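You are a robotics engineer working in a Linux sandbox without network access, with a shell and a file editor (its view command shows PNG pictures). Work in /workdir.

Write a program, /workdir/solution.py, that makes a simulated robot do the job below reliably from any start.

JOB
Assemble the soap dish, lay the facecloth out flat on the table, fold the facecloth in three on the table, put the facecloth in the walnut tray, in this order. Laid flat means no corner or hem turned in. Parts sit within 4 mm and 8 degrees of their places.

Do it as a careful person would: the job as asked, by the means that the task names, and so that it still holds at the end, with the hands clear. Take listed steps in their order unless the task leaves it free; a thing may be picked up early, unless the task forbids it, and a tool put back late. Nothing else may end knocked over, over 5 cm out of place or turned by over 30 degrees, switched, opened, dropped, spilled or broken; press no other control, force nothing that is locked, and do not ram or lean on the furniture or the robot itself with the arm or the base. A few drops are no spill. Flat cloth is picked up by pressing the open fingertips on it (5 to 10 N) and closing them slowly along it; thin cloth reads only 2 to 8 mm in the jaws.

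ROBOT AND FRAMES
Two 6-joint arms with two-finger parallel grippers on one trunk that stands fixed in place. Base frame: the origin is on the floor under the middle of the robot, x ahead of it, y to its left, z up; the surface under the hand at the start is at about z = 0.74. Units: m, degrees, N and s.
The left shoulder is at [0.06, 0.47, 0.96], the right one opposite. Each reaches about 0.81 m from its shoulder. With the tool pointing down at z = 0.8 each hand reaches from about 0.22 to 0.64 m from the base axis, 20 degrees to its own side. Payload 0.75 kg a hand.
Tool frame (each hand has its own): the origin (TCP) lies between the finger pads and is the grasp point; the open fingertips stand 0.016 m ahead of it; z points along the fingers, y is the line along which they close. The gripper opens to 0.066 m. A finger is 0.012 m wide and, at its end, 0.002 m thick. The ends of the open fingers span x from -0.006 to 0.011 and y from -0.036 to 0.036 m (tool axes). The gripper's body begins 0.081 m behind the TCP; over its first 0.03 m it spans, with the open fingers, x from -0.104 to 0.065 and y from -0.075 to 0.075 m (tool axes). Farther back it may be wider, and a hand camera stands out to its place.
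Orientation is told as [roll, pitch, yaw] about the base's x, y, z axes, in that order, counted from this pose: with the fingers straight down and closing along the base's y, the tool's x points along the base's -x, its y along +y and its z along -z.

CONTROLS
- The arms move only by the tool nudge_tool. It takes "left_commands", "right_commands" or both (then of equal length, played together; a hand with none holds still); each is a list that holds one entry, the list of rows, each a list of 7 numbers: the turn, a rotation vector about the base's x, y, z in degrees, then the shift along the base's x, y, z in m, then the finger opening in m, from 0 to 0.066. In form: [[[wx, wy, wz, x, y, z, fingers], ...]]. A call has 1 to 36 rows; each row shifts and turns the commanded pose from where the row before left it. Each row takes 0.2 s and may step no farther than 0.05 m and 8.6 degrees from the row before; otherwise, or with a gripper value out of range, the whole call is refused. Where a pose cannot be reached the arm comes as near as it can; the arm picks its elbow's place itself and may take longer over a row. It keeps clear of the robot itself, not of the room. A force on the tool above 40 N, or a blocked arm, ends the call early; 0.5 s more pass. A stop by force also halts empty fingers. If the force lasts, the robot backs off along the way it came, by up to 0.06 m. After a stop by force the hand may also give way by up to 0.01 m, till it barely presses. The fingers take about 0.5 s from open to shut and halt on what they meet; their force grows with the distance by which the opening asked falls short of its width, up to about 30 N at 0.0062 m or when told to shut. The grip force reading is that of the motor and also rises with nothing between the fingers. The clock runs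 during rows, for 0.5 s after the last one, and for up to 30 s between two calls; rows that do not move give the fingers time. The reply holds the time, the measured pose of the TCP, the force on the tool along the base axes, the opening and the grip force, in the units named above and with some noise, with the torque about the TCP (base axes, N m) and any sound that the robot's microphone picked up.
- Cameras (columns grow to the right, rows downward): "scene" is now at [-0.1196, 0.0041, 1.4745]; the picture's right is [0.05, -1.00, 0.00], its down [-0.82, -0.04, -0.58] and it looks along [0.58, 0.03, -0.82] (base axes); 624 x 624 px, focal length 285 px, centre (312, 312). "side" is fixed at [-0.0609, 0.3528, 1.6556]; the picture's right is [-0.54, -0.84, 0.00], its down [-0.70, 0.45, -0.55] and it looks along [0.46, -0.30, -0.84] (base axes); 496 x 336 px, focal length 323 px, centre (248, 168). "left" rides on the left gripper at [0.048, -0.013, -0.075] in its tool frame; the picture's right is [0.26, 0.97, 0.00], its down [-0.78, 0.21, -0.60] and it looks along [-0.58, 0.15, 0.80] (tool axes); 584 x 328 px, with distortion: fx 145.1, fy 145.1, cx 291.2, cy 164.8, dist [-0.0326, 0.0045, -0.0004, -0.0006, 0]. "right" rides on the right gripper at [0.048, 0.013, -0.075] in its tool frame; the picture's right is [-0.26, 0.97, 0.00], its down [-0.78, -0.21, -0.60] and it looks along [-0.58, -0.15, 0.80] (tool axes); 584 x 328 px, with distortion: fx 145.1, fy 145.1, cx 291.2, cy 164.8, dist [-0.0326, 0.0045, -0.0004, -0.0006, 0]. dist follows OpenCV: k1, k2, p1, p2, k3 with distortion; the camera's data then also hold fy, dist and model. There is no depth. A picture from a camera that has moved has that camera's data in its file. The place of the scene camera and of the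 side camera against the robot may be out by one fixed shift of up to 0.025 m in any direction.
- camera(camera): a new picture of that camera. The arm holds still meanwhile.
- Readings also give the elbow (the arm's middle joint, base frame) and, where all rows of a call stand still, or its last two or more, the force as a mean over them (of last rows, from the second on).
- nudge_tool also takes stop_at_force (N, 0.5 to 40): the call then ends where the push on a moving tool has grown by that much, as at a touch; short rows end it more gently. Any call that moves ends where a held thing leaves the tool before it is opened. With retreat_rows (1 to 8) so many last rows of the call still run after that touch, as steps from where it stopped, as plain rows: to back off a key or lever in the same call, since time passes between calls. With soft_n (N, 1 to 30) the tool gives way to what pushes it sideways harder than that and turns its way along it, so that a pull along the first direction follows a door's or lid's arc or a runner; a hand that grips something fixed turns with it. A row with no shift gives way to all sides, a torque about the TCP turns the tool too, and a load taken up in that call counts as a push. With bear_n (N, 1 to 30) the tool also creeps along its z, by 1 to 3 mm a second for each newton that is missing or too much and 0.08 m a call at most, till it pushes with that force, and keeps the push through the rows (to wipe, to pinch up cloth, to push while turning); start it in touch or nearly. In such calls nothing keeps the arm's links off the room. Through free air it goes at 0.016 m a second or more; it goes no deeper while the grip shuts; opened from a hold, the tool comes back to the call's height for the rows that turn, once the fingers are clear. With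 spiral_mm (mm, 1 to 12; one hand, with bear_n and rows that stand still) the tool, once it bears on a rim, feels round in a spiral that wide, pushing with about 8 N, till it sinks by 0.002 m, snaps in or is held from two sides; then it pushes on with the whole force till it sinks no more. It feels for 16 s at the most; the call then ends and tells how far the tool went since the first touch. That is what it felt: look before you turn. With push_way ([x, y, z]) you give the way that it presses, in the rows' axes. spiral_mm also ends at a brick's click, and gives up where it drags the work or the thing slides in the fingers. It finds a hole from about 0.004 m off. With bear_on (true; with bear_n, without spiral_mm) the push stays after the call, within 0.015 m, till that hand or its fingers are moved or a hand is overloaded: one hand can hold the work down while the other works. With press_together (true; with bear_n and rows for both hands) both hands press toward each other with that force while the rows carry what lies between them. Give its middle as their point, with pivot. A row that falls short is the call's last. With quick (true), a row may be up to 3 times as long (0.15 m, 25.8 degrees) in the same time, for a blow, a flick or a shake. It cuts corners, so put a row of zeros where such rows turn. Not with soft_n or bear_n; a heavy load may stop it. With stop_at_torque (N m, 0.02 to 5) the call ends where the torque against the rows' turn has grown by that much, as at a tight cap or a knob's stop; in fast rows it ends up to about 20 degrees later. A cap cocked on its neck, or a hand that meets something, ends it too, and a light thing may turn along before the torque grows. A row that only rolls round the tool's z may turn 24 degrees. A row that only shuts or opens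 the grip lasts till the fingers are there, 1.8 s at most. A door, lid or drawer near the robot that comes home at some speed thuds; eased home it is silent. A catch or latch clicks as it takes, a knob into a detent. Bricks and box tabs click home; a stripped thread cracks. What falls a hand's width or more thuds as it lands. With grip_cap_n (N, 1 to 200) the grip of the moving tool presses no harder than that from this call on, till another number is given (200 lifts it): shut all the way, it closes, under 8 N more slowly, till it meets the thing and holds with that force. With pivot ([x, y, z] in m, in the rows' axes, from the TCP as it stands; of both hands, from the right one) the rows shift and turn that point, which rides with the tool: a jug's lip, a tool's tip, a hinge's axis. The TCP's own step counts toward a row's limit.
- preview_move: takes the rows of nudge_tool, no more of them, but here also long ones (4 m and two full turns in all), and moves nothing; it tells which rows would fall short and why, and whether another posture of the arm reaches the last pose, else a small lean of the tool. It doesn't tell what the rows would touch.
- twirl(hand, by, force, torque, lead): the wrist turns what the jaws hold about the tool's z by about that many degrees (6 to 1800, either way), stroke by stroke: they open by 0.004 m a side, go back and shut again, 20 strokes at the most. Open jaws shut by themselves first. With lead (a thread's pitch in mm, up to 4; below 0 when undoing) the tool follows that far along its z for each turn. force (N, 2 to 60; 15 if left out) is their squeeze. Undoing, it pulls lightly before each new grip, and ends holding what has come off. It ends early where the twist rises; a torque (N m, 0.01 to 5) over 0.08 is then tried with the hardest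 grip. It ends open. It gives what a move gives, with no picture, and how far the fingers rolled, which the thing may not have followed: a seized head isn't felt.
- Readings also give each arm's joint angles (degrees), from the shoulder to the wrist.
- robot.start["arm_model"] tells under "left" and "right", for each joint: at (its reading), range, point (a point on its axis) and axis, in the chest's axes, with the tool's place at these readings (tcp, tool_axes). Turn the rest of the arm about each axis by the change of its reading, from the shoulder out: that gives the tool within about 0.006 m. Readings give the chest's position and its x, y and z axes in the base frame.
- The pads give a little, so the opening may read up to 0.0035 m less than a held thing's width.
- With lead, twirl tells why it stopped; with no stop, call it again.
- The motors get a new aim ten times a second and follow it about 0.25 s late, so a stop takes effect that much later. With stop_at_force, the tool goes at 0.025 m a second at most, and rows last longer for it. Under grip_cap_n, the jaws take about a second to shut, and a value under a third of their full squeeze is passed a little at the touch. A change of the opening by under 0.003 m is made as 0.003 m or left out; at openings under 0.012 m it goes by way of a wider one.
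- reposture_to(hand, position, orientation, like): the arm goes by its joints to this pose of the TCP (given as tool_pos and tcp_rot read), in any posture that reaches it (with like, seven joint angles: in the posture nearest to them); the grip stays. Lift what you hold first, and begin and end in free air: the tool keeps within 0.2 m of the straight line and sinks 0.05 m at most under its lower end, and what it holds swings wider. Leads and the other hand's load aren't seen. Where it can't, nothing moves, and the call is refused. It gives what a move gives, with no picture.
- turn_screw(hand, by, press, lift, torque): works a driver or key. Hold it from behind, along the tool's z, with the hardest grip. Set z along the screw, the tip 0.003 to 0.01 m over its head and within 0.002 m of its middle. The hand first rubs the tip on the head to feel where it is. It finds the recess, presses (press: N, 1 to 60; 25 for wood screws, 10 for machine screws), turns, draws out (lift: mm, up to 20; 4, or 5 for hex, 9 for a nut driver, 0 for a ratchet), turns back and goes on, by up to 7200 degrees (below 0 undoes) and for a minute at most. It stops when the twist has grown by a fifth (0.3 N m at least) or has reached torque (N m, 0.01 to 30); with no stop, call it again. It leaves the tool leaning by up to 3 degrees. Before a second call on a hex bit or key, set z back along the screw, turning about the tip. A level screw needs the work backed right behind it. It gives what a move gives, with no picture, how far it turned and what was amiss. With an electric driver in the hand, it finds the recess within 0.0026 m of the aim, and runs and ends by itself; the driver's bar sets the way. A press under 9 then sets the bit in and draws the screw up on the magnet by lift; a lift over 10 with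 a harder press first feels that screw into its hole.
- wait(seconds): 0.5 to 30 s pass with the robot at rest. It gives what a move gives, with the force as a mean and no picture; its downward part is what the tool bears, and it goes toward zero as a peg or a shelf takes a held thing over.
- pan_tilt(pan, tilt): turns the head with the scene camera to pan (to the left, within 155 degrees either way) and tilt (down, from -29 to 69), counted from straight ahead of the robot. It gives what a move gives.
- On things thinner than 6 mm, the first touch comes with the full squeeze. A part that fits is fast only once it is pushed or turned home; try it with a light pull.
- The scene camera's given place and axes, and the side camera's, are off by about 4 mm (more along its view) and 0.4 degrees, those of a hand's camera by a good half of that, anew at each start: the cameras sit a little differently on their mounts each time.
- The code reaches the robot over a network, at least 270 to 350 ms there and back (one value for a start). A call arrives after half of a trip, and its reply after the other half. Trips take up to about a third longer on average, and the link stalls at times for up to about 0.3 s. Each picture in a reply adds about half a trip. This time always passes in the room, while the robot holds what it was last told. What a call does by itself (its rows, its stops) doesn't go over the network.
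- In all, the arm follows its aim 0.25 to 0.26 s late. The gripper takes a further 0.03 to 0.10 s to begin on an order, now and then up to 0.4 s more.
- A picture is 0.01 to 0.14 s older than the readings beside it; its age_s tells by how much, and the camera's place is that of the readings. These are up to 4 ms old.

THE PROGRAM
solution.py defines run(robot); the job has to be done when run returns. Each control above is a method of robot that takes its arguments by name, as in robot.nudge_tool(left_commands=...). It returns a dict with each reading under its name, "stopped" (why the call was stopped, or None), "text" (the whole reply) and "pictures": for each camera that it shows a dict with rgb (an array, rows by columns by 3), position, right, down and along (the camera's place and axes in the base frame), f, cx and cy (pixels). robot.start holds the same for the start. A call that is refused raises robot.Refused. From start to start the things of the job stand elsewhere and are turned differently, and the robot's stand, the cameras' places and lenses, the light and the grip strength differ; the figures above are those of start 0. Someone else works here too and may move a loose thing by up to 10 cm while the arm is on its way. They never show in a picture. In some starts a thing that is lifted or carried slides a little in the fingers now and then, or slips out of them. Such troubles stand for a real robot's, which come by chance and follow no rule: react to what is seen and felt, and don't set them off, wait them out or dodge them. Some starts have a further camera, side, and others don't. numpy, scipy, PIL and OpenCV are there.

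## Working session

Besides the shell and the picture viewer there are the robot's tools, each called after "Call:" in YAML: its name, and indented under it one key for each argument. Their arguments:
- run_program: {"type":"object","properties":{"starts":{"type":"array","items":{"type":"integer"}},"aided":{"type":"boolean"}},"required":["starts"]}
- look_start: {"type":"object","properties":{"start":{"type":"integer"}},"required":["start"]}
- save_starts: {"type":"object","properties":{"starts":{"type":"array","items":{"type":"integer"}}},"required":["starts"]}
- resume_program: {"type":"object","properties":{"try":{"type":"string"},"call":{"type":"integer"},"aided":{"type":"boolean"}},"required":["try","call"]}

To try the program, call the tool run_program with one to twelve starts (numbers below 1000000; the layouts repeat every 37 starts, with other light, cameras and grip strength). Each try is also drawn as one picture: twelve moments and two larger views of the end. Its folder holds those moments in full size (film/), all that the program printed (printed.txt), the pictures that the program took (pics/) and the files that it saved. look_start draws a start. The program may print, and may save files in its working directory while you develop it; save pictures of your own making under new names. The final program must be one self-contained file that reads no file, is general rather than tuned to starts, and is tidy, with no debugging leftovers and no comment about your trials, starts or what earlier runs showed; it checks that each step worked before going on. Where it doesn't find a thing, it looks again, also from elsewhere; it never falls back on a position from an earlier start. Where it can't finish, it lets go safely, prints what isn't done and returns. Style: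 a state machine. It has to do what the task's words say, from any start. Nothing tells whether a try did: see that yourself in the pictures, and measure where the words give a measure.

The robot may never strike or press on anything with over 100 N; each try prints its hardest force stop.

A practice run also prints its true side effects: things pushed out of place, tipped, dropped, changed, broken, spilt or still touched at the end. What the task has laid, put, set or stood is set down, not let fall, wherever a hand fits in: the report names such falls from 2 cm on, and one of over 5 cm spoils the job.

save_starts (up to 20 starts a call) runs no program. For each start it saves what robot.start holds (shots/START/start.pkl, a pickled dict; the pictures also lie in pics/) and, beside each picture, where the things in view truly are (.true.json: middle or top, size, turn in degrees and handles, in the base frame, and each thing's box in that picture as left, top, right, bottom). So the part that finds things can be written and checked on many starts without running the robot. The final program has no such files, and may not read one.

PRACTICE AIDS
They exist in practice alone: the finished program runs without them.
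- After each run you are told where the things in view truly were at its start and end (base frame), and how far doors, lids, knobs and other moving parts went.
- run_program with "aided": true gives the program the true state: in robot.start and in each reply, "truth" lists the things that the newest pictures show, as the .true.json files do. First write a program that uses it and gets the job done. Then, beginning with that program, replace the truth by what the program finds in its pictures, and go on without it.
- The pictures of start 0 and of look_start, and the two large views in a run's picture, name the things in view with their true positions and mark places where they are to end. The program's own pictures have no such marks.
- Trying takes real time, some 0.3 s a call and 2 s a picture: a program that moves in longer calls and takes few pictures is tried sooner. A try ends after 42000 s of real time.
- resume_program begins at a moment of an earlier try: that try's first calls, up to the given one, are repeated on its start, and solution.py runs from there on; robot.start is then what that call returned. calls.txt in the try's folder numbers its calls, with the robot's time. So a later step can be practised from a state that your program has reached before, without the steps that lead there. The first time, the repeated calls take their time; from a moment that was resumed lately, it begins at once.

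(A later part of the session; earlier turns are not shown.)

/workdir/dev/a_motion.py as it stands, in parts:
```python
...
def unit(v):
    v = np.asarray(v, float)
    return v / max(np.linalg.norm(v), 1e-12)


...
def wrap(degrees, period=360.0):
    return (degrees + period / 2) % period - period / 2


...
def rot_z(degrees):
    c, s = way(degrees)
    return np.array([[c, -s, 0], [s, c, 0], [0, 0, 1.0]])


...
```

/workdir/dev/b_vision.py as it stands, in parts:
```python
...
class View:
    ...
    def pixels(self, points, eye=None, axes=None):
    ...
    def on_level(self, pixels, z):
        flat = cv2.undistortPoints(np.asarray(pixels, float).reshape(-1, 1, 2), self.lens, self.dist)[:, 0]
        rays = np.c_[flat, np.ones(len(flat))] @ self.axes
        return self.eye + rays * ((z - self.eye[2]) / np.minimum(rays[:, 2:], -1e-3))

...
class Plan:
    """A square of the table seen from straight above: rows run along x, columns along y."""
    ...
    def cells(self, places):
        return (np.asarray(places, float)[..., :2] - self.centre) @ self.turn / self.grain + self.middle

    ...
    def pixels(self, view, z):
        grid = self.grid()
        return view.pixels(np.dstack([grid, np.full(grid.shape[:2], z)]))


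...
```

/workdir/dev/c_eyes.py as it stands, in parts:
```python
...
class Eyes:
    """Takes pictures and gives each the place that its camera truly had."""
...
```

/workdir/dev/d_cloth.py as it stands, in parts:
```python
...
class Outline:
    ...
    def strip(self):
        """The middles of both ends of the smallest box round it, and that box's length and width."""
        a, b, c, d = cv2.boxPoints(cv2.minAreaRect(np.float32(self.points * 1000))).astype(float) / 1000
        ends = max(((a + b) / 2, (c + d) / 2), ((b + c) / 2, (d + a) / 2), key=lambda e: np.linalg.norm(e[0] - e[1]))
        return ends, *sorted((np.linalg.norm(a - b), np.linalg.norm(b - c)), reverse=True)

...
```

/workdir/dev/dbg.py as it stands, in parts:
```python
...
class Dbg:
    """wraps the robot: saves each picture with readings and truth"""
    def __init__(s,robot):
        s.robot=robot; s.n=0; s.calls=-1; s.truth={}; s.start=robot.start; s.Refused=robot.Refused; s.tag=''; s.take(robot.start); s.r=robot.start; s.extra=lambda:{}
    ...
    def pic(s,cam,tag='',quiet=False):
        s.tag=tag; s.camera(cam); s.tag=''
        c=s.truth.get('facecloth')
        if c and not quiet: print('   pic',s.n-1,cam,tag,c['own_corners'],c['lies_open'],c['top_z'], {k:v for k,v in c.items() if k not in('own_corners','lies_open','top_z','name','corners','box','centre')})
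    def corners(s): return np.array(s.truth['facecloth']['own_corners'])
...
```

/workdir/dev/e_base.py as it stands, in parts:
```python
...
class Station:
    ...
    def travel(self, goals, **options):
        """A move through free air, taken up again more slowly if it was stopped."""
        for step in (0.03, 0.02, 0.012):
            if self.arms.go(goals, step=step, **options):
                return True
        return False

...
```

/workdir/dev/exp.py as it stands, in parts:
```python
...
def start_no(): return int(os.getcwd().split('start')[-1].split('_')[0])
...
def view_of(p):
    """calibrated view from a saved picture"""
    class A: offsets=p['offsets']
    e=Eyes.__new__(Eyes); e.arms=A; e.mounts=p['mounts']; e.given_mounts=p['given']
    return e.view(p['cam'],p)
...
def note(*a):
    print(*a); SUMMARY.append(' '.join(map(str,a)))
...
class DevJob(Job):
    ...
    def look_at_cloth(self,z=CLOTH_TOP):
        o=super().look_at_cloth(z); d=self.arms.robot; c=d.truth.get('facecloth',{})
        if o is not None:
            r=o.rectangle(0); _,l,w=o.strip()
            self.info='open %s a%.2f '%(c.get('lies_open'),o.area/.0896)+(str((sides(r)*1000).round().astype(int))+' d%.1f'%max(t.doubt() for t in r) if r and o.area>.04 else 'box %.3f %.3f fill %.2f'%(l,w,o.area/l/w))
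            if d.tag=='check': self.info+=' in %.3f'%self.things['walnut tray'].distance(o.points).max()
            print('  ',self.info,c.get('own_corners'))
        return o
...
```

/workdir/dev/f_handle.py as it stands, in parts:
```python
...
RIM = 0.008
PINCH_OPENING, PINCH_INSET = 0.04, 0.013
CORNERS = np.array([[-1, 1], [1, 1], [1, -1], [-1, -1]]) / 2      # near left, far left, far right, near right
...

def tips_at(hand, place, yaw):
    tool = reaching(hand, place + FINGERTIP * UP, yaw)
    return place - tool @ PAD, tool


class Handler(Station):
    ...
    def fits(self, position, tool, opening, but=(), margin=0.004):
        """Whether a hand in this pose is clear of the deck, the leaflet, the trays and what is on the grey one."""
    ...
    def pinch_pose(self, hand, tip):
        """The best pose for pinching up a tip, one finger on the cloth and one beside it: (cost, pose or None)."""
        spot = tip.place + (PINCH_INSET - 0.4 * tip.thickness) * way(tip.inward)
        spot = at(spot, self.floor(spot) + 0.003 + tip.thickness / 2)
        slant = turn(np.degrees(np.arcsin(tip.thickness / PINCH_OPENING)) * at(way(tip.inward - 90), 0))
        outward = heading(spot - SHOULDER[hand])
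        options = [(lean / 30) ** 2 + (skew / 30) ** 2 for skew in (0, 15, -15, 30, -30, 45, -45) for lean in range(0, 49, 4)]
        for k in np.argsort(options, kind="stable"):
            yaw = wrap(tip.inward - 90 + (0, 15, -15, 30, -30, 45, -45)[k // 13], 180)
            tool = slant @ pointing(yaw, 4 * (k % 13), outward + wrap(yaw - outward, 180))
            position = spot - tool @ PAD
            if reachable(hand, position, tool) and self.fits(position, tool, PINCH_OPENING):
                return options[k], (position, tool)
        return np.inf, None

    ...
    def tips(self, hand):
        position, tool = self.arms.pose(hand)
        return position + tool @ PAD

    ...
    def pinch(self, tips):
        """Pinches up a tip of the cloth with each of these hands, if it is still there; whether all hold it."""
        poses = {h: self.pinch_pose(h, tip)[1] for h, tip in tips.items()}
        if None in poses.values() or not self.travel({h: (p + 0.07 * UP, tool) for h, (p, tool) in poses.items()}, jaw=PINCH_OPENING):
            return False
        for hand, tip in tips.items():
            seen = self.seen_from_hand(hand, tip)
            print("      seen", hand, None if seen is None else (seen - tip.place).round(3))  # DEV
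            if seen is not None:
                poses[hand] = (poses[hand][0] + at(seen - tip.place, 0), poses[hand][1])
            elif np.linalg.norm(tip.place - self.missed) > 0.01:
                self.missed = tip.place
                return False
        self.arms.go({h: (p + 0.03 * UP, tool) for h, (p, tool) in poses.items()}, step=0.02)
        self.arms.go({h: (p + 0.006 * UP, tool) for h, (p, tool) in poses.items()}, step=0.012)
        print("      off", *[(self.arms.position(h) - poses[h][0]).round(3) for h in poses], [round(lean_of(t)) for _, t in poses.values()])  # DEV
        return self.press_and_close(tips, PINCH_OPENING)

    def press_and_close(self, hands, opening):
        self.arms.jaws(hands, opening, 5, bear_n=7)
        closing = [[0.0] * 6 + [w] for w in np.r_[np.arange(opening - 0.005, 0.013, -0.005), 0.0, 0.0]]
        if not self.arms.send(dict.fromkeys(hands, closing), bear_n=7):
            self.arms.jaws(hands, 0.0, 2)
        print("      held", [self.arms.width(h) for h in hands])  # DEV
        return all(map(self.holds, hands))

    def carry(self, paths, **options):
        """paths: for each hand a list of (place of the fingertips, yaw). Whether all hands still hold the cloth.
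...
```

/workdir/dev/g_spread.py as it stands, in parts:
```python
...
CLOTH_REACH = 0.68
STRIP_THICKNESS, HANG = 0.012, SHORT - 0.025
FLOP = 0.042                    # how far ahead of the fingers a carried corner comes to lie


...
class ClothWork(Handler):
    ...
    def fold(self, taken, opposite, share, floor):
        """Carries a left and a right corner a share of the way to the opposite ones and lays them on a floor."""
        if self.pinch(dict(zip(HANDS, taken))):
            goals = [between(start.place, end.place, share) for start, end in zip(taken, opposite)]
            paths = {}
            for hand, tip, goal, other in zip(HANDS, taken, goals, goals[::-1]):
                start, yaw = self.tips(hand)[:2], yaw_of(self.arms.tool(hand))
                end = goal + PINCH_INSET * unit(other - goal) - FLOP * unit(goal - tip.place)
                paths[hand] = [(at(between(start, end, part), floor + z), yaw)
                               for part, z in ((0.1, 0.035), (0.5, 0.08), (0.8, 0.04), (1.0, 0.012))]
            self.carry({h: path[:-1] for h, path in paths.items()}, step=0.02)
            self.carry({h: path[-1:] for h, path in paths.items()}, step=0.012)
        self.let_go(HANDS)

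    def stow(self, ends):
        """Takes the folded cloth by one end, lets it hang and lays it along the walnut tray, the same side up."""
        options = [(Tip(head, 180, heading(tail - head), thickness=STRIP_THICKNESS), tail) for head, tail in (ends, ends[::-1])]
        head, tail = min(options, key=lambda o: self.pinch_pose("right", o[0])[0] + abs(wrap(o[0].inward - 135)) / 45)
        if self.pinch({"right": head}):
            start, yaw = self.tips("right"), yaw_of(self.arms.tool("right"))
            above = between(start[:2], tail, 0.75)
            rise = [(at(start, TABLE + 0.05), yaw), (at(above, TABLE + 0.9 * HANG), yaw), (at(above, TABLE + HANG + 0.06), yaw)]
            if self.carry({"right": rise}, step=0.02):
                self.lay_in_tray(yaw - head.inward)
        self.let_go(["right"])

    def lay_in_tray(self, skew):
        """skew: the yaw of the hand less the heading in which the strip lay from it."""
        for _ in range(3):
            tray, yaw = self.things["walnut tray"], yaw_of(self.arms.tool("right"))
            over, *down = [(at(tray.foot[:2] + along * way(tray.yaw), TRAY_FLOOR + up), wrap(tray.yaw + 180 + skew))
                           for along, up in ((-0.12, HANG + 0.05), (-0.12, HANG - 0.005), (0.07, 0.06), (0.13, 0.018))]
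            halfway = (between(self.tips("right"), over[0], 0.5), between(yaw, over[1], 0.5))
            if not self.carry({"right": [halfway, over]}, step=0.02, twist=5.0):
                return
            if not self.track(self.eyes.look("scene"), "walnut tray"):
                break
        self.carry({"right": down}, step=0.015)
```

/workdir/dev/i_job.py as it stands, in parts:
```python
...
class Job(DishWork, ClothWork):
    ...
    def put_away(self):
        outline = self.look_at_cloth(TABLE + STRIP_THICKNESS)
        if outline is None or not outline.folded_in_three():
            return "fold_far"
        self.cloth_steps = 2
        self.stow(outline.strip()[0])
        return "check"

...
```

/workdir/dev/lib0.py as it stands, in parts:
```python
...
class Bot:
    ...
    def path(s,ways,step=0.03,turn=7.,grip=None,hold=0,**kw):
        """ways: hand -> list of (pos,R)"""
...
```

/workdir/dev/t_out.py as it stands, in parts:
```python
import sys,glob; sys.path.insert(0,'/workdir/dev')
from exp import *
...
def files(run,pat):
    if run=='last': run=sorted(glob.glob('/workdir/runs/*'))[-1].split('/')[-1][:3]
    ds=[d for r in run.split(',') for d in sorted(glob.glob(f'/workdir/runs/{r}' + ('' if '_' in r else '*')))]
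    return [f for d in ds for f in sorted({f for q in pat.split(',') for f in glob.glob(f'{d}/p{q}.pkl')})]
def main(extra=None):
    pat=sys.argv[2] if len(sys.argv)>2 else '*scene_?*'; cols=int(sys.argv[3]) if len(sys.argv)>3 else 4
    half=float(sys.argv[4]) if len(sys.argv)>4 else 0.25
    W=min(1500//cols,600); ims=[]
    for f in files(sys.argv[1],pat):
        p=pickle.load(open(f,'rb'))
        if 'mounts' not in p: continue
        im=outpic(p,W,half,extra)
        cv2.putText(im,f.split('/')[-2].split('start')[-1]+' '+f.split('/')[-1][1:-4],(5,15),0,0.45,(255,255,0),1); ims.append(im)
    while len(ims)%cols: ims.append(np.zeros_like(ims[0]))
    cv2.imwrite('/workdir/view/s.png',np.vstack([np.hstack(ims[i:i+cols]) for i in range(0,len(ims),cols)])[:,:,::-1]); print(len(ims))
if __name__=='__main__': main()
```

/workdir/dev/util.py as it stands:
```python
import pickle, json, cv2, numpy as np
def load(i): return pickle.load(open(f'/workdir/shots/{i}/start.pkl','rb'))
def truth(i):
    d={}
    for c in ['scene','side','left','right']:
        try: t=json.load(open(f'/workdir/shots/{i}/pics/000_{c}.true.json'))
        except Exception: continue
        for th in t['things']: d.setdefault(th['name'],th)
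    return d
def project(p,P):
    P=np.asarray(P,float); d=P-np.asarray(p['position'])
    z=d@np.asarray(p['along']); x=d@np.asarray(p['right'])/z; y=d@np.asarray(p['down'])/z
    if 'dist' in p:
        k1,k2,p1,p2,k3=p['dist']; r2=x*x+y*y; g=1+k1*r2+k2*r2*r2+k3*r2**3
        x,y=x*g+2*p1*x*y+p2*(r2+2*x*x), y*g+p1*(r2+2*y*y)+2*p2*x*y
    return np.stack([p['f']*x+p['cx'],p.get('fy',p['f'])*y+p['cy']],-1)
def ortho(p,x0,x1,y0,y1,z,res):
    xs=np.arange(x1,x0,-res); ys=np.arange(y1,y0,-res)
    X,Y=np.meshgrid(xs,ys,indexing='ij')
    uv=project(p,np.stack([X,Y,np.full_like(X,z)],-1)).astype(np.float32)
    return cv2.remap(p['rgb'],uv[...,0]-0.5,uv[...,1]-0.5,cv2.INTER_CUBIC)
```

Call:
run_program:
  starts: [7,9,10,12,13,14]
  aided: true

```text
start 7: the program ran to its end; ended at 464 s after 183 calls; force stops 0; side effects: none; picture: runs/033_start7/film.png
truly, at the start (base frame, m): china soap dish middle [0.324, 0.19, 0.755], turned 0.0 degrees; bamboo soap rack middle [0.324, 0.29, 0.756], turned 0.0 degrees; pink rose soap middle [0.329, 0.388, 0.758], turned 10.0 degrees; facecloth middle [0.581, 0.227, 0.757], its own corners [[0.691, 0.201, 0.745], [0.6, 0.27, 0.743], [0.564, 0.357, 0.776], [0.473, 0.11, 0.743]], 37% lying open; table top [0.588, -0.178, 0.74], turned 90.0 degrees; walnut tray top [0.409, -0.364, 0.746], turned 92.0 degrees; grey soap tray middle [0.324, 0.278, 0.746], turned -90.0 degrees
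truly, at the end (base frame, m): china soap dish middle [0.324, 0.187, 0.755], turned 0.0 degrees; bamboo soap rack middle [0.322, 0.186, 0.762], turned 0.0 degrees; pink rose soap middle [0.322, 0.186, 0.785], turned 0.0 degrees; facecloth middle [0.413, -0.369, 0.757], its own corners [[0.537, -0.315, 0.757], [0.276, -0.339, 0.755], [0.285, -0.422, 0.776], [0.551, -0.408, 0.767]], 33% lying open; table top [0.588, -0.178, 0.74], turned 90.0 degrees; walnut tray top [0.409, -0.364, 0.746], turned 92.0 degrees
explore p0 c14 
assemble p8 c46  put rack
assemble p17 c75  put soap
assemble p25 c79 
flatten p26 c90 open 0.37 a0.40 box 0.257 0.214 fill 0.65 drag left
flatten p28 c100 open 0.77 a0.73 box 0.309 0.279 fill 0.76 drag left NOPINCH
flatten p30 c111 open 0.84 a0.81 [309 216 328 260] d0.5 drag right
flatten p32 c124 open 0.56 a0.56 box 0.328 0.187 fill 0.81 spread
flatten p35 c137 open 0.6 a0.60 box 0.313 0.279 fill 0.61 spread
flatten p38 c139 open 1.0 a1.01 [329 277 326 272] d0.1
fold_near p39 c150 
fold_far p41 c163 open 0.68 a0.68 [209 277 213 284] d0.1
put_away p44 c177 open 0.35 a0.35 box 0.282 0.120 fill 0.92
check p47 c179 open 0.33 a0.37 box 0.296 0.124 fill 0.91 in -0.015
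assemble p48 c183

start 9: the program ran to its end; ended at 670 s after 258 calls; force stops 0; side effects: none; picture: runs/033_start9/film.png
truly, at the start (base frame, m): china soap dish middle [0.308, 0.2, 0.755], turned 5.0 degrees; bamboo soap rack middle [0.299, 0.299, 0.756], turned 5.0 degrees; pink rose soap middle [0.292, 0.387, 0.758], turned 5.0 degrees; facecloth middle [0.532, 0.285, 0.758], its own corners [[0.641, 0.263, 0.743], [0.541, 0.331, 0.743], [0.549, 0.347, 0.762], [0.436, 0.159, 0.744]], 35% lying open; table top [0.588, -0.128, 0.74], turned 90.0 degrees; walnut tray top [0.382, -0.323, 0.746], turned 95.0 degrees; grey soap tray middle [0.3, 0.287, 0.746], turned -85.0 degrees; walnut tray middle [0.382, -0.323, 0.753], turned -85.0 degrees
truly, at the end (base frame, m): china soap dish middle [0.308, 0.196, 0.755], turned 5.0 degrees; bamboo soap rack middle [0.308, 0.197, 0.762], turned 6.0 degrees; pink rose soap middle [0.307, 0.197, 0.785], turned 6.0 degrees; facecloth middle [0.385, -0.343, 0.756], its own corners [[0.52, -0.378, 0.767], [0.248, -0.388, 0.777], [0.246, -0.312, 0.755], [0.507, -0.289, 0.765]], 34% lying open; table top [0.588, -0.128, 0.74], turned 90.0 degrees; walnut tray top [0.382, -0.323, 0.746], turned 95.0 degrees
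explore p0 c14 
assemble p8 c46  put rack
assemble p17 c81  put soap
assemble p27 c85 
flatten p28 c96 open 0.35 a0.38 box 0.253 0.192 fill 0.71 drag left
flatten p30 c107 open 0.71 a0.67 [300 155 319 239] d0.7 drag left
flatten p32 c120 open 0.7 a0.70 box 0.322 0.259 fill 0.75 spread
flatten p35 c122 open 1.0 a1.02 [330 278 326 277] d0.0
fold_near p36 c134 
fold_far p38 c147 open 0.68 a0.68 [220 277 218 283] d0.4
put_away p41 c161 open 0.33 a0.34 box 0.283 0.114 fill 0.94
check p44 c163 open 0.34 a0.32 box 0.304 0.148 fill 0.63 in -0.007
flatten p45 c175 open 0.34 a0.33 box 0.310 0.151 fill 0.63 drag right
flatten p47 c186 open 0.43 a0.44 box 0.380 0.186 fill 0.55 drag left
flatten p49 c199 open 0.47 a0.48 box 0.365 0.206 fill 0.58 spread
flatten p52 c212 open 1.0 a1.01 [276 329 272 329] d0.5 spread
flatten p55 c214 open 1.0 a1.02 [328 276 327 274] d0.3
fold_near p56 c225 
fold_far p58 c238 open 0.67 a0.67 [213 276 209 287] d0.2
put_away p61 c252 open 0.33 a0.35 box 0.285 0.119 fill 0.92
check p64 c254 open 0.34 a0.37 box 0.297 0.123 fill 0.91 in -0.013
assemble p65 c258

start 10: the program ran to its end; ended at 438 s after 175 calls; force stops 0; side effects: none; picture: runs/033_start10/film.png
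truly, at the start (base frame, m): china soap dish middle [0.311, 0.252, 0.755], turned -3.0 degrees; bamboo soap rack middle [0.315, 0.352, 0.756], turned -3.0 degrees; pink rose soap middle [0.319, 0.44, 0.758], turned -3.0 degrees; facecloth middle [0.543, 0.315, 0.757], its own corners [[0.633, 0.241, 0.743], [0.566, 0.35, 0.743], [0.601, 0.373, 0.763], [0.461, 0.221, 0.743]], 34% lying open; table top [0.588, -0.129, 0.74], turned 90.0 degrees; walnut tray top [0.439, -0.351, 0.746], turned 80.0 degrees; grey soap tray middle [0.315, 0.34, 0.746], turned -93.0 degrees; walnut tray middle [0.439, -0.351, 0.753], turned -100.0 degrees
truly, at the end (base frame, m): china soap dish middle [0.311, 0.25, 0.755], turned -2.0 degrees; bamboo soap rack middle [0.311, 0.249, 0.762], turned -2.0 degrees; pink rose soap middle [0.31, 0.249, 0.785], turned -3.0 degrees; facecloth middle [0.442, -0.35, 0.755], its own corners [[0.576, -0.423, 0.751], [0.308, -0.411, 0.758], [0.302, -0.302, 0.755], [0.577, -0.336, 0.754]], 39% lying open; table top [0.588, -0.129, 0.74], turned 90.0 degrees; walnut tray top [0.439, -0.351, 0.746], turned 80.0 degrees
explore p0 c14 
assemble p8 c46  put rack
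assemble p17 c75  put soap
assemble p25 c79 
flatten p26 c90 open 0.34 a0.36 box 0.219 0.214 fill 0.68 drag left
flatten p28 c103 open 0.66 a0.66 [234 170 331 276] d2.6 spread
flatten p31 c116 open 0.86 a0.85 [236 278 314 280] d3.7 spread
flatten p34 c129 open 1.0 a1.02 [328 279 330 264] d0.4 spread
flatten p37 c131 open 1.0 a1.03 [324 278 328 274] d0.2
fold_near p38 c142 
fold_far p40 c155 open 0.68 a0.68 [220 276 210 285] d0.4
put_away p43 c169 open 0.35 a0.35 box 0.289 0.119 fill 0.92
check p46 c171 open 0.39 a0.42 box 0.305 0.139 fill 0.89 in -0.010
assemble p47 c175

start 12: the program ran to its end; ended at 418 s after 174 calls; force stops 0; side effects: none; picture: runs/033_start12/film.png
truly, at the start (base frame, m): china soap dish middle [0.285, 0.244, 0.755], turned -5.0 degrees; bamboo soap rack middle [0.294, 0.344, 0.756], turned -5.0 degrees; pink rose soap middle [0.301, 0.432, 0.758], turned -5.0 degrees; facecloth middle [0.553, 0.287, 0.757], its own corners [[0.647, 0.232, 0.746], [0.579, 0.329, 0.743], [0.599, 0.366, 0.759], [0.474, 0.187, 0.743]], 36% lying open; table top [0.588, -0.129, 0.74], turned 90.0 degrees; walnut tray top [0.427, -0.375, 0.746], turned 99.0 degrees; grey soap tray middle [0.293, 0.332, 0.746], turned -95.0 degrees
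truly, at the end (base frame, m): china soap dish middle [0.285, 0.243, 0.755], turned -5.0 degrees; bamboo soap rack middle [0.285, 0.242, 0.762], turned -5.0 degrees; pink rose soap middle [0.284, 0.242, 0.785], turned -4.0 degrees; facecloth middle [0.431, -0.368, 0.757], its own corners [[0.559, -0.317, 0.755], [0.293, -0.346, 0.766], [0.313, -0.446, 0.749], [0.569, -0.418, 0.759]], 36% lying open; table top [0.588, -0.129, 0.74], turned 90.0 degrees; walnut tray top [0.427, -0.375, 0.746], turned 99.0 degrees
explore p0 c14 
assemble p8 c46  put rack
assemble p17 c87  put soap
assemble p29 c91 
flatten p30 c102 open 0.36 a0.38 box 0.227 0.205 fill 0.72 drag left
flatten p32 c115 open 0.7 a0.69 [244 166 329 272] d1.8 spread
flatten p35 c128 open 0.88 a0.87 [252 276 311 275] d2.8 spread
flatten p38 c130 open 1.0 a1.01 [324 276 325 270] d0.3
fold_near p39 c141 
fold_far p41 c154 open 0.69 a0.68 [215 275 221 283] d0.2
put_away p44 c168 open 0.35 a0.34 box 0.283 0.118 fill 0.92
check p47 c170 open 0.36 a0.39 box 0.295 0.138 fill 0.87 in -0.016
assemble p48 c174

start 13: the program ran to its end; ended at 406 s after 171 calls; force stops 0; side effects: none; picture: runs/033_start13/film.png
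truly, at the start (base frame, m): china soap dish middle [0.295, 0.114, 0.755], turned 5.0 degrees; bamboo soap rack middle [0.287, 0.214, 0.756], turned 5.0 degrees; pink rose soap middle [0.279, 0.302, 0.758], turned 5.0 degrees; facecloth middle [0.582, 0.212, 0.757], its own corners [[0.692, 0.181, 0.747], [0.6, 0.258, 0.743], [0.561, 0.345, 0.768], [0.486, 0.093, 0.744]], 36% lying open; table top [0.588, -0.229, 0.74], turned 90.0 degrees; walnut tray top [0.424, -0.421, 0.746], turned 89.0 degrees; grey soap tray middle [0.287, 0.202, 0.746], turned -85.0 degrees; walnut tray middle [0.424, -0.421, 0.753], turned -91.0 degrees
truly, at the end (base frame, m): china soap dish middle [0.295, 0.111, 0.755], turned 5.0 degrees; bamboo soap rack middle [0.294, 0.11, 0.762], turned 5.0 degrees; pink rose soap middle [0.294, 0.11, 0.785], turned 5.0 degrees; facecloth middle [0.43, -0.426, 0.759], its own corners [[0.544, -0.384, 0.755], [0.294, -0.403, 0.758], [0.301, -0.497, 0.758], [0.565, -0.465, 0.751]], 33% lying open; table top [0.588, -0.229, 0.74], turned 90.0 degrees; walnut tray top [0.424, -0.421, 0.746], turned 89.0 degrees; walnut tray middle [0.424, -0.421, 0.753], turned -91.0 degrees
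explore p0 c14 
assemble p8 c46  put rack
assemble p17 c75  put soap
assemble p25 c79 
flatten p26 c90 open 0.36 a0.39 box 0.245 0.220 fill 0.65 drag left
flatten p28 c101 open 0.79 a0.77 box 0.323 0.275 fill 0.78 drag right
flatten p30 c112 open 0.81 a0.82 box 0.331 0.285 fill 0.78 drag right
flatten p32 c125 open 0.87 a0.88 [243 273 324 267] d7.5 spread
flatten p35 c127 open 1.0 a1.02 [325 278 332 275] d0.1
fold_near p36 c138 
fold_far p38 c151 open 0.68 a0.68 [210 276 222 284] d0.3
put_away p41 c165 open 0.34 a0.35 box 0.283 0.117 fill 0.95
check p44 c167 open 0.33 a0.36 box 0.298 0.130 fill 0.83 in -0.007
assemble p45 c171

start 14: the program ran to its end; ended at 379 s after 162 calls; force stops 0; side effects: none; picture: runs/033_start14/film.png
truly, at the start (base frame, m): china soap dish middle [0.291, 0.114, 0.755], turned -5.0 degrees; bamboo soap rack middle [0.3, 0.214, 0.756], turned -5.0 degrees; pink rose soap middle [0.326, 0.307, 0.758], turned 7.0 degrees; facecloth middle [0.533, 0.204, 0.757], its own corners [[0.655, 0.192, 0.743], [0.536, 0.243, 0.743], [0.547, 0.284, 0.759], [0.506, 0.071, 0.743]], 34% lying open; table top [0.588, -0.229, 0.74], turned 90.0 degrees; walnut tray top [0.42, -0.433, 0.746], turned 96.0 degrees; grey soap tray middle [0.299, 0.202, 0.746], turned -95.0 degrees
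truly, at the end (base frame, m): china soap dish middle [0.291, 0.111, 0.755], turned -5.0 degrees; bamboo soap rack middle [0.29, 0.111, 0.762], turned -4.0 degrees; pink rose soap middle [0.291, 0.111, 0.785], turned -4.0 degrees; facecloth middle [0.426, -0.423, 0.761], its own corners [[0.54, -0.378, 0.755], [0.288, -0.412, 0.754], [0.302, -0.506, 0.751], [0.559, -0.453, 0.749]], 32% lying open; table top [0.588, -0.229, 0.74], turned 90.0 degrees; walnut tray top [0.42, -0.433, 0.746], turned 96.0 degrees; walnut tray middle [0.42, -0.433, 0.753], turned -84.0 degrees
explore p0 c14 
assemble p8 c46  put rack
assemble p17 c75  put soap
assemble p25 c79 
flatten p26 c90 open 0.34 a0.35 box 0.226 0.203 fill 0.69 drag left
flatten p28 c103 open 0.57 a0.58 box 0.282 0.276 fill 0.67 spread
flatten p31 c116 open 0.89 a0.89 [244 278 320 285] d3.3 spread
flatten p34 c118 open 1.0 a1.02 [326 279 334 274] d0.6
fold_near p35 c129 
fold_far p37 c142 open 0.7 a0.70 [218 278 226 287] d0.5
put_away p40 c156 open 0.35 a0.35 box 0.286 0.115 fill 0.95
check p43 c158 open 0.32 a0.34 box 0.296 0.129 fill 0.79 in -0.012
assemble p44 c162
```

```bash
cd /workdir; cat > dev/t_end.py <<'E'
import sys,glob; sys.path.insert(0,'/workdir/dev')
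from t_out import *
ims=[]; W=300; pat=sys.argv[2] if len(sys.argv)>2 else '*scene_check'
for f in files(sys.argv[1],pat):
    p=pickle.load(open(f,'rb')); v=view_of(p); t=p['things']['walnut tray']
    plan=Plan(t.foot,0.2,0.4/480,t.yaw); px=plan.pixels(v,0.758).astype(np.float32)
    im=np.clip(cv2.remap(v.rgb,px[...,0],px[...,1],cv2.INTER_CUBIC),0,255).astype(np.uint8)[::-1,::-1].copy(); n=len(im)-1
    for i,q in enumerate(p['truth'].get('facecloth',{}).get('own_corners',[])):
        r,k=n-plan.cells(v.on_level(v.pixels(np.array(q)),0.758)[0]); cv2.circle(im,(int(k),int(r)),4,(255,255,0),1); cv2.putText(im,'%d'%((q[2]-.746)*1000),(int(k)+5,int(r)-5),0,0.4,(255,255,0),1)
    im=im[:480,115:365].copy()
    cv2.putText(im,f.split('/')[-2].split('start')[-1]+' '+f.split('/')[-1][1:4],(5,15),0,0.45,(0,0,0),1); ims.append(im)
cols=min(7,len(ims))
while len(ims)%cols: ims.append(np.zeros_like(ims[0]))
cv2.imwrite('/workdir/view/s.png',np.vstack([np.hstack(ims[i:i+cols]) for i in range(0,len(ims),cols)])[:,:,::-1]); print(len(ims))
E
python3 dev/t_end.py 033; for s in 7 9 10 12 13 14; do echo $s; awk '/== put_away/,/== check/' runs/033_start$s/log.txt | grep -E 'seen|off|held|carried' | tr -s ' ' | tr '\n' ';' ; echo; done
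```

```text
7
7
 seen right [ 0. -0.001]; off [0.002 0. 0.008] [17]; held [0.0086]; carried None [0.0077] [ 0.011 0.006 -0.004]; carried None [0.0075] [-0.003 -0.005 0.017]; carried None [0.0086] [-0.008 0. -0.006];
9
 seen right [0. 0.006]; off [0. 0.001 0.008] [23]; held [0.0062]; carried None [0.0035] [ 0.009 0.007 -0.006]; carried None [0.0034] [-0.002 -0.002 0.016]; carried None [0.0034] [-0.008 -0.001 -0.004]; seen right [0. 0.006]; off [-0.002 0.001 0.007] [12]; held [0.0069]; carried None [0.0062] [ 0.008 0.008 -0.005]; carried None [0.0056] [-0.001 -0.003 0.016]; carried None [0.0056] [-0.009 -0.001 -0.004];
10
 seen right [-0.001 0.005]; off [-0. -0.002 0.005] [17]; held [0.0074]; carried None [0.004] [0.015 0.009 0. ]; carried None [0.004] [-0. -0. 0.018]; carried None [0.004] [-0.006 -0.002 -0.004];
12
 seen right [0.001 0. ]; off [-0.001 -0.001 0.007] [17]; held [0.0066]; carried None [0.0061] [0.014 0.011 0.003]; carried None [0.006] [-0.004 -0.003 0.02 ]; carried None [0.0065] [-0.008 -0.002 -0.006];
13
 seen right [0. 0.003]; off [-0.001 -0.001 0.007] [17]; held [0.0075]; carried None [0.0061] [0.015 0.004 0.002]; carried None [0.0061] [-0.003 -0.003 0.017]; carried None [0.007] [-0.008 -0. -0.004];
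14
 seen right [-0.001 0.003]; off [-0. 0. 0.005] [17]; held [0.0074]; carried None [0.0065] [ 0.01 0.007 -0.001]; carried None [0.0064] [-0.003 -0. 0.017]; carried None [0.007] [-0.008 -0.003 -0.006];
```

View /workdir/view/s.png

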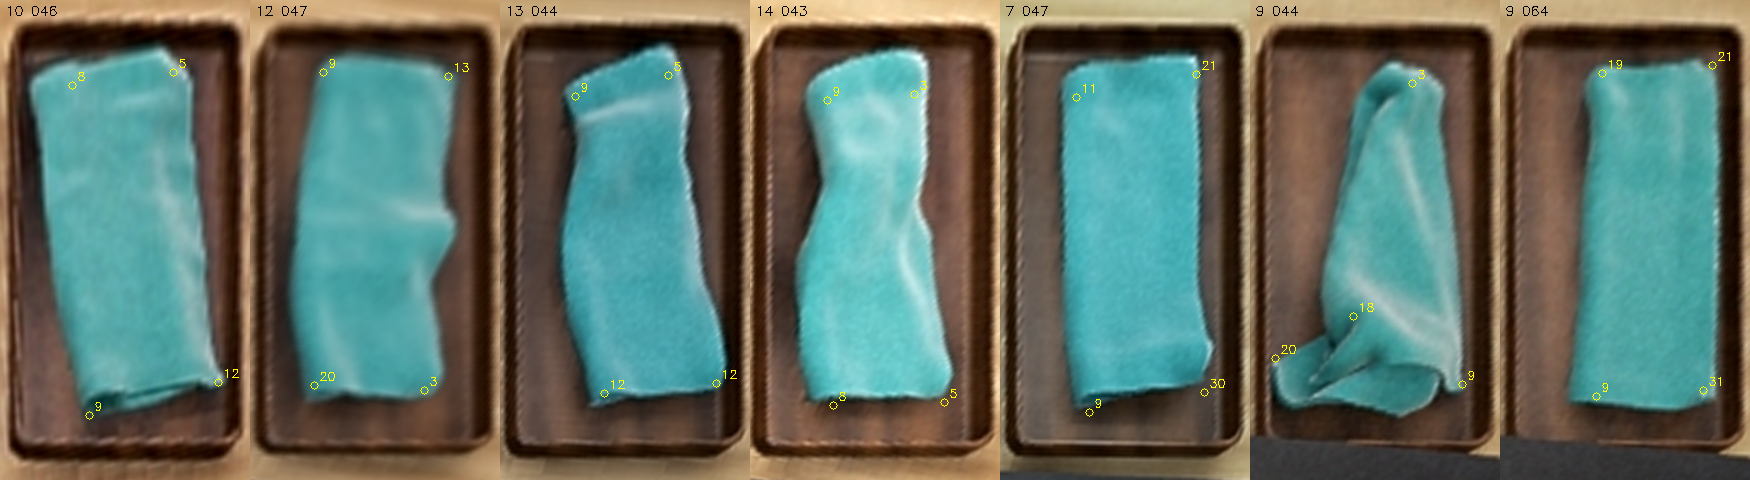

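```bash
cd /workdir; python3 dev/sheet.py 033_start7,033_start10,033_start12,033_start13,033_start14 '*scene_put_away,*right_put_away' 6; for s in 7 13 14; do awk '/== put_away/,/== assemble/' runs/033_start$s/log.txt | grep -E 'open' ; done
```

```text
['/workdir/runs/033_start7', '/workdir/runs/033_start10', '/workdir/runs/033_start12', '/workdir/runs/033_start13', '/workdir/runs/033_start14'] 15
   open 0.35 a0.35 box 0.282 0.120 fill 0.92 [[0.487, -0.187, 0.752], [0.474, 0.084, 0.753], [0.383, 0.083, 0.76], [0.389, -0.187, 0.759]]
put_away p44 c177 open 0.35 a0.35 box 0.282 0.120 fill 0.92
   open 0.33 a0.37 box 0.296 0.124 fill 0.91 in -0.015 [[0.537, -0.315, 0.757], [0.276, -0.339, 0.755], [0.285, -0.422, 0.776], [0.551, -0.408, 0.767]]
check p47 c179 open 0.33 a0.37 box 0.296 0.124 fill 0.91 in -0.015
   open 0.34 a0.35 box 0.283 0.117 fill 0.95 [[0.471, -0.253, 0.75], [0.479, 0.017, 0.76], [0.384, 0.023, 0.767], [0.371, -0.248, 0.759]]
put_away p41 c165 open 0.34 a0.35 box 0.283 0.117 fill 0.95
   open 0.33 a0.36 box 0.298 0.130 fill 0.83 in -0.007 [[0.544, -0.384, 0.755], [0.294, -0.403, 0.758], [0.301, -0.497, 0.758], [0.565, -0.465, 0.751]]
check p44 c167 open 0.33 a0.36 box 0.298 0.130 fill 0.83 in -0.007
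   open 0.35 a0.35 box 0.286 0.115 fill 0.95 [[0.49, -0.243, 0.751], [0.487, 0.024, 0.749], [0.38, 0.019, 0.765], [0.395, -0.25, 0.749]]
put_away p40 c156 open 0.35 a0.35 box 0.286 0.115 fill 0.95
   open 0.32 a0.34 box 0.296 0.129 fill 0.79 in -0.012 [[0.54, -0.378, 0.755], [0.288, -0.412, 0.754], [0.302, -0.506, 0.751], [0.559, -0.453, 0.749]]
check p43 c158 open 0.32 a0.34 box 0.296 0.129 fill 0.79 in -0.012
```

View /workdir/view/s.png

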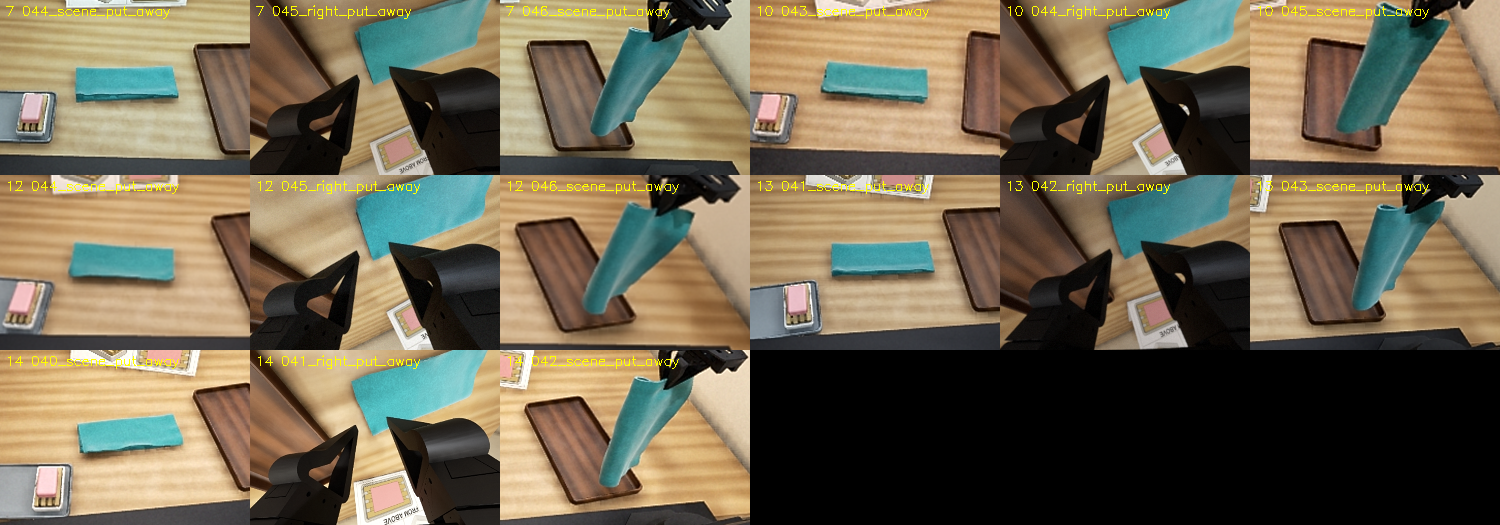

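```bash
cd /workdir; cat >> dev/exp.py <<'E'
def resume(robot,run,cls=None):
    """job with the knowledge that an earlier run had at its last picture before this moment"""
    import glob
    cls=cls or DevJob
    d=Dbg(robot); s=cls.__new__(cls)
    ps=[pickle.load(open(f,'rb')) for f in sorted(glob.glob('/workdir/runs/%s_start%d/p*.pkl'%(run,start_no())))]
    ps=[p for p in ps if p['reading']['t']<=robot.start['t']+1e-3] or ps[:1]; p=ps[-1]
    init=Eyes.__init__; Eyes.__init__=lambda e,arms:setattr(e,'arms',arms)
    s.__init__(d); Eyes.__init__=init
    s.eyes.mounts=p['mounts']; s.eyes.given_mounts=p['given']; s.arms.offsets=p['offsets']; s.arms.friction=p['friction']; s.things=p['things']
    d.truth=dict(p['truth'])
    d.extra=lambda:dict(mounts=s.eyes.mounts,given=s.eyes.given_mounts,offsets=s.arms.offsets,things=dict(s.things),friction=s.arms.friction)
    return d,s
E
python3 - <<'E'
p='/workdir/dev/g_spread.py'; s=open(p).read()
s=s.replace("for along, up in ((-0.12, HANG + 0.05), (-0.12, HANG - 0.005), (0.07, 0.06), (0.13, 0.018))]","for along, up in LAYING]")
s=s.replace("STRIP_THICKNESS, HANG = 0.012, SHORT - 0.025\n","""STRIP_THICKNESS, HANG = 0.012, SHORT - 0.025
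LAYING = [(-0.125, 0.295), (-0.125, 0.25), (-0.035, 0.205), (0.03, 0.155), (0.08, 0.1), (0.115, 0.05), (0.13, 0.02)]
""")
open(p,'w').write(s)
E
cat > solution.py <<'E'
import sys; sys.path.insert(0,'/workdir/dev')
from exp import *
@quiet
def run(robot):
    d,s=resume(robot,'033')
    d.tag='put_away'; s.acts=''; s.put_away()
    d.tag='check'; s.look_at_cloth(TRAY_FLOOR+STRIP_THICKNESS); note(s.info,s.acts)
E
```

```text
(no output)
```

Call:
resume_program:
  try: "033_start14"
  call: 142
  aided: true

```text
start 14: the program ran to its end; ended at 369 s after 16 calls; force stops 0; side effects: none; picture: runs/034_start14/film.png
truly, at the start (base frame, m): china soap dish middle [0.291, 0.114, 0.755], turned -5.0 degrees; bamboo soap rack middle [0.3, 0.214, 0.756], turned -5.0 degrees; pink rose soap middle [0.326, 0.307, 0.758], turned 7.0 degrees; facecloth middle [0.533, 0.204, 0.757], its own corners [[0.655, 0.192, 0.743], [0.536, 0.243, 0.743], [0.547, 0.284, 0.759], [0.506, 0.071, 0.743]], 34% lying open; table top [0.588, -0.229, 0.74], turned 90.0 degrees; walnut tray top [0.42, -0.433, 0.746], turned 96.0 degrees; grey soap tray middle [0.299, 0.202, 0.746], turned -95.0 degrees
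truly, at the end (base frame, m): china soap dish middle [0.291, 0.111, 0.755], turned -5.0 degrees; bamboo soap rack middle [0.29, 0.111, 0.762], turned -4.0 degrees; pink rose soap middle [0.291, 0.111, 0.785], turned -4.0 degrees; facecloth middle [0.43, -0.435, 0.756], its own corners [[0.557, -0.377, 0.755], [0.288, -0.424, 0.757], [0.31, -0.518, 0.752], [0.573, -0.47, 0.756]], 36% lying open; table top [0.588, -0.229, 0.74], turned 90.0 degrees; walnut tray top [0.42, -0.433, 0.746], turned 96.0 degrees; walnut tray middle [0.42, -0.433, 0.753], turned -84.0 degrees
open 0.36 a0.38 box 0.294 0.131 fill 0.89 in -0.013
```

Call:
resume_program:
  try: "033_start13"
  call: 151
  aided: true

```text
start 13: the program ran to its end; ended at 394 s after 16 calls; force stops 0; side effects: none; picture: runs/035_start13/film.png
truly, at the start (base frame, m): china soap dish middle [0.295, 0.114, 0.755], turned 5.0 degrees; bamboo soap rack middle [0.287, 0.214, 0.756], turned 5.0 degrees; pink rose soap middle [0.279, 0.302, 0.758], turned 5.0 degrees; facecloth middle [0.582, 0.212, 0.757], its own corners [[0.692, 0.181, 0.747], [0.6, 0.258, 0.743], [0.561, 0.345, 0.768], [0.486, 0.093, 0.744]], 36% lying open; table top [0.588, -0.229, 0.74], turned 90.0 degrees; walnut tray top [0.424, -0.421, 0.746], turned 89.0 degrees; grey soap tray middle [0.287, 0.202, 0.746], turned -85.0 degrees; walnut tray middle [0.424, -0.421, 0.753], turned -91.0 degrees
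truly, at the end (base frame, m): china soap dish middle [0.295, 0.111, 0.755], turned 5.0 degrees; bamboo soap rack middle [0.294, 0.11, 0.762], turned 5.0 degrees; pink rose soap middle [0.294, 0.11, 0.785], turned 5.0 degrees; facecloth middle [0.432, -0.428, 0.757], its own corners [[0.56, -0.383, 0.755], [0.291, -0.401, 0.758], [0.3, -0.495, 0.764], [0.57, -0.471, 0.755]], 34% lying open; table top [0.588, -0.229, 0.74], turned 90.0 degrees; walnut tray top [0.424, -0.421, 0.746], turned 89.0 degrees; walnut tray middle [0.424, -0.421, 0.753], turned -91.0 degrees
open 0.34 a0.38 box 0.301 0.132 fill 0.86 in -0.004
```

Call:
resume_program:
  try: "033_start12"
  call: 154
  aided: true

```text
start 12: the program ran to its end; ended at 408 s after 16 calls; force stops 0; side effects: none; picture: runs/036_start12/film.png
truly, at the start (base frame, m): china soap dish middle [0.285, 0.244, 0.755], turned -5.0 degrees; bamboo soap rack middle [0.294, 0.344, 0.756], turned -5.0 degrees; pink rose soap middle [0.301, 0.432, 0.758], turned -5.0 degrees; facecloth middle [0.553, 0.287, 0.757], its own corners [[0.647, 0.232, 0.746], [0.579, 0.329, 0.743], [0.599, 0.366, 0.759], [0.474, 0.187, 0.743]], 36% lying open; table top [0.588, -0.129, 0.74], turned 90.0 degrees; walnut tray top [0.427, -0.375, 0.746], turned 99.0 degrees; grey soap tray middle [0.293, 0.332, 0.746], turned -95.0 degrees
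truly, at the end (base frame, m): china soap dish middle [0.285, 0.243, 0.755], turned -5.0 degrees; bamboo soap rack middle [0.285, 0.242, 0.762], turned -5.0 degrees; pink rose soap middle [0.284, 0.242, 0.785], turned -4.0 degrees; facecloth middle [0.433, -0.364, 0.755], its own corners [[0.563, -0.317, 0.755], [0.29, -0.336, 0.765], [0.31, -0.44, 0.749], [0.578, -0.416, 0.755]], 38% lying open; table top [0.588, -0.129, 0.74], turned 90.0 degrees; walnut tray top [0.427, -0.375, 0.746], turned 99.0 degrees
open 0.38 a0.40 box 0.305 0.129 fill 0.90 in -0.008
```

```bash
cd /workdir; ls runs | tail -3; python3 dev/t_end.py 034,035,036
```

```text
034_start14
035_start13
036_start12
3
```

View /workdir/view/s.png

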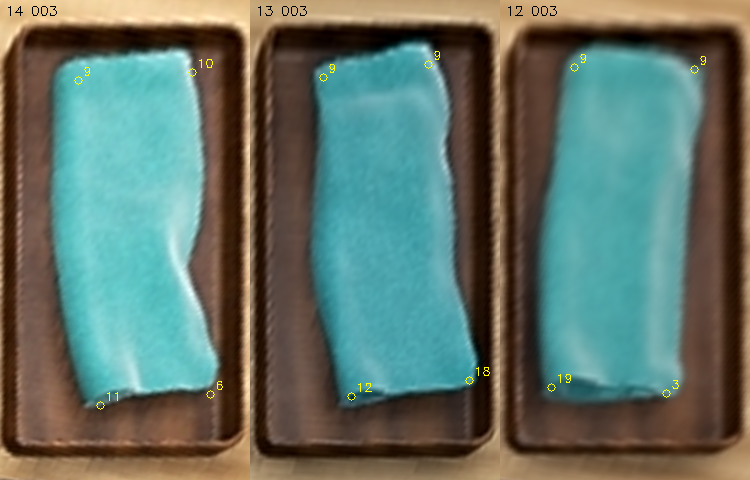

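```bash
cd /workdir; python3 - <<'E'
p='/workdir/dev/f_handle.py'; s=open(p).read()
s=s.replace('''        spot = tip.place + (PINCH_INSET - 0.4 * tip.thickness) * way(tip.inward)
''','''        opening = pinch_opening(tip)
        spot = tip.place + (opening / 2 - PINCH_OUTSIDE) * way(tip.inward)
''')
s=s.replace("np.arcsin(tip.thickness / PINCH_OPENING)","np.arcsin(tip.thickness / opening)").replace("self.fits(position, tool, PINCH_OPENING)","self.fits(position, tool, opening)")
s=s.replace("PINCH_OPENING, PINCH_INSET = 0.04, 0.013","PINCH_OUTSIDE = 0.007                       # how far beside the cloth the outer finger is set down")
s=s.replace('''def tips_at(''','''def pinch_opening(tip):
    return 0.054 if tip.thickness else 0.04


def tips_at(''')
s=s.replace('''        poses = {h: self.pinch_pose(h, tip)[1] for h, tip in tips.items()}
        if None in poses.values() or not self.travel({h: (p + 0.07 * UP, tool) for h, (p, tool) in poses.items()}, jaw=PINCH_OPENING):
''','''        poses = {h: self.pinch_pose(h, tip)[1] for h, tip in tips.items()}
        opening = max(map(pinch_opening, tips.values()))
        if None in poses.values() or not self.travel({h: (p + 0.07 * UP, tool) for h, (p, tool) in poses.items()}, jaw=opening):
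''')
s=s.replace("self.press_and_close(tips, PINCH_OPENING)","self.press_and_close(tips, opening)")
open(p,'w').write(s)
p='/workdir/dev/g_spread.py'; s=open(p).read()
s=s.replace("PINCH_INSET * unit(other - goal)","0.013 * unit(other - goal)")
s=s.replace("""LAYING = [(-0.125, 0.295), (-0.125, 0.25), (-0.035, 0.205), (0.03, 0.155), (0.08, 0.1), (0.115, 0.05), (0.13, 0.02)]""",
"""LAYING = [(-0.128, 0.01, 0.295), (-0.128, 0.01, 0.245), (-0.042, 0.007, 0.2), (0.02, 0.004, 0.15), (0.07, 0.002, 0.097),
          (0.103, 0.0, 0.048), (0.118, 0.0, 0.02)]      # the fingertips' way, from the middle of the tray's floor""")
s=s.replace('''[(at(tray.foot[:2] + along * way(tray.yaw), TRAY_FLOOR + up), wrap(tray.yaw + 180 + skew))
                           for along, up in LAYING]''','''[(at(tray.foot, TRAY_FLOOR) + rot_z(tray.yaw) @ stop, wrap(tray.yaw + 180 + skew)) for stop in LAYING]''')
s=s.replace('''            if self.carry({"right": rise}, step=0.02):''','''            if self.carry({"right": rise[:1]}, step=0.02) and self.carry({"right": rise[1:]}, step=0.02):''')
open(p,'w').write(s)
E
grep -n "PINCH_" dev/*.py | cut -c1-140; cat >> solution.py <<'E'
    sys.stdout.flush(); note(*[l.strip()[:32] for l in open('log.txt') if 'held' in l or 'carried' in l or 'seen' in l])
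E
```

```text
dev/f_handle.py:6:PINCH_OUTSIDE = 0.007                       # how far beside the cloth the outer finger is set down
dev/f_handle.py:69:        spot = tip.place + (opening / 2 - PINCH_OUTSIDE) * way(tip.inward)
```

Call:
resume_program:
  try: "033_start14"
  call: 142
  aided: true

```text
start 14: the program ran to its end; ended at 370 s after 17 calls; force stops 0; side effects: none; picture: runs/037_start14/film.png
truly, at the start (base frame, m): china soap dish middle [0.291, 0.114, 0.755], turned -5.0 degrees; bamboo soap rack middle [0.3, 0.214, 0.756], turned -5.0 degrees; pink rose soap middle [0.326, 0.307, 0.758], turned 7.0 degrees; facecloth middle [0.533, 0.204, 0.757], its own corners [[0.655, 0.192, 0.743], [0.536, 0.243, 0.743], [0.547, 0.284, 0.759], [0.506, 0.071, 0.743]], 34% lying open; table top [0.588, -0.229, 0.74], turned 90.0 degrees; walnut tray top [0.42, -0.433, 0.746], turned 96.0 degrees; grey soap tray middle [0.299, 0.202, 0.746], turned -95.0 degrees
truly, at the end (base frame, m): china soap dish middle [0.291, 0.111, 0.755], turned -5.0 degrees; bamboo soap rack middle [0.29, 0.111, 0.762], turned -4.0 degrees; pink rose soap middle [0.291, 0.111, 0.785], turned -4.0 degrees; facecloth middle [0.431, -0.436, 0.756], its own corners [[0.557, -0.378, 0.757], [0.285, -0.421, 0.759], [0.316, -0.522, 0.749], [0.58, -0.466, 0.756]], 36% lying open; table top [0.588, -0.229, 0.74], turned 90.0 degrees; walnut tray top [0.42, -0.433, 0.746], turned 96.0 degrees; walnut tray middle [0.42, -0.433, 0.753], turned -84.0 degrees
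open 0.36 a0.38 box 0.298 0.133 fill 0.87 in -0.009 
seen right [-0.     0.004] held [0.0122] carried None [0.0103] [0.006 0.0 carried None [0.0101] [ 0.003  0 carried None [0.0098] [ 0.001 -0 carried None [0.01] [-0.008 -0.0
```

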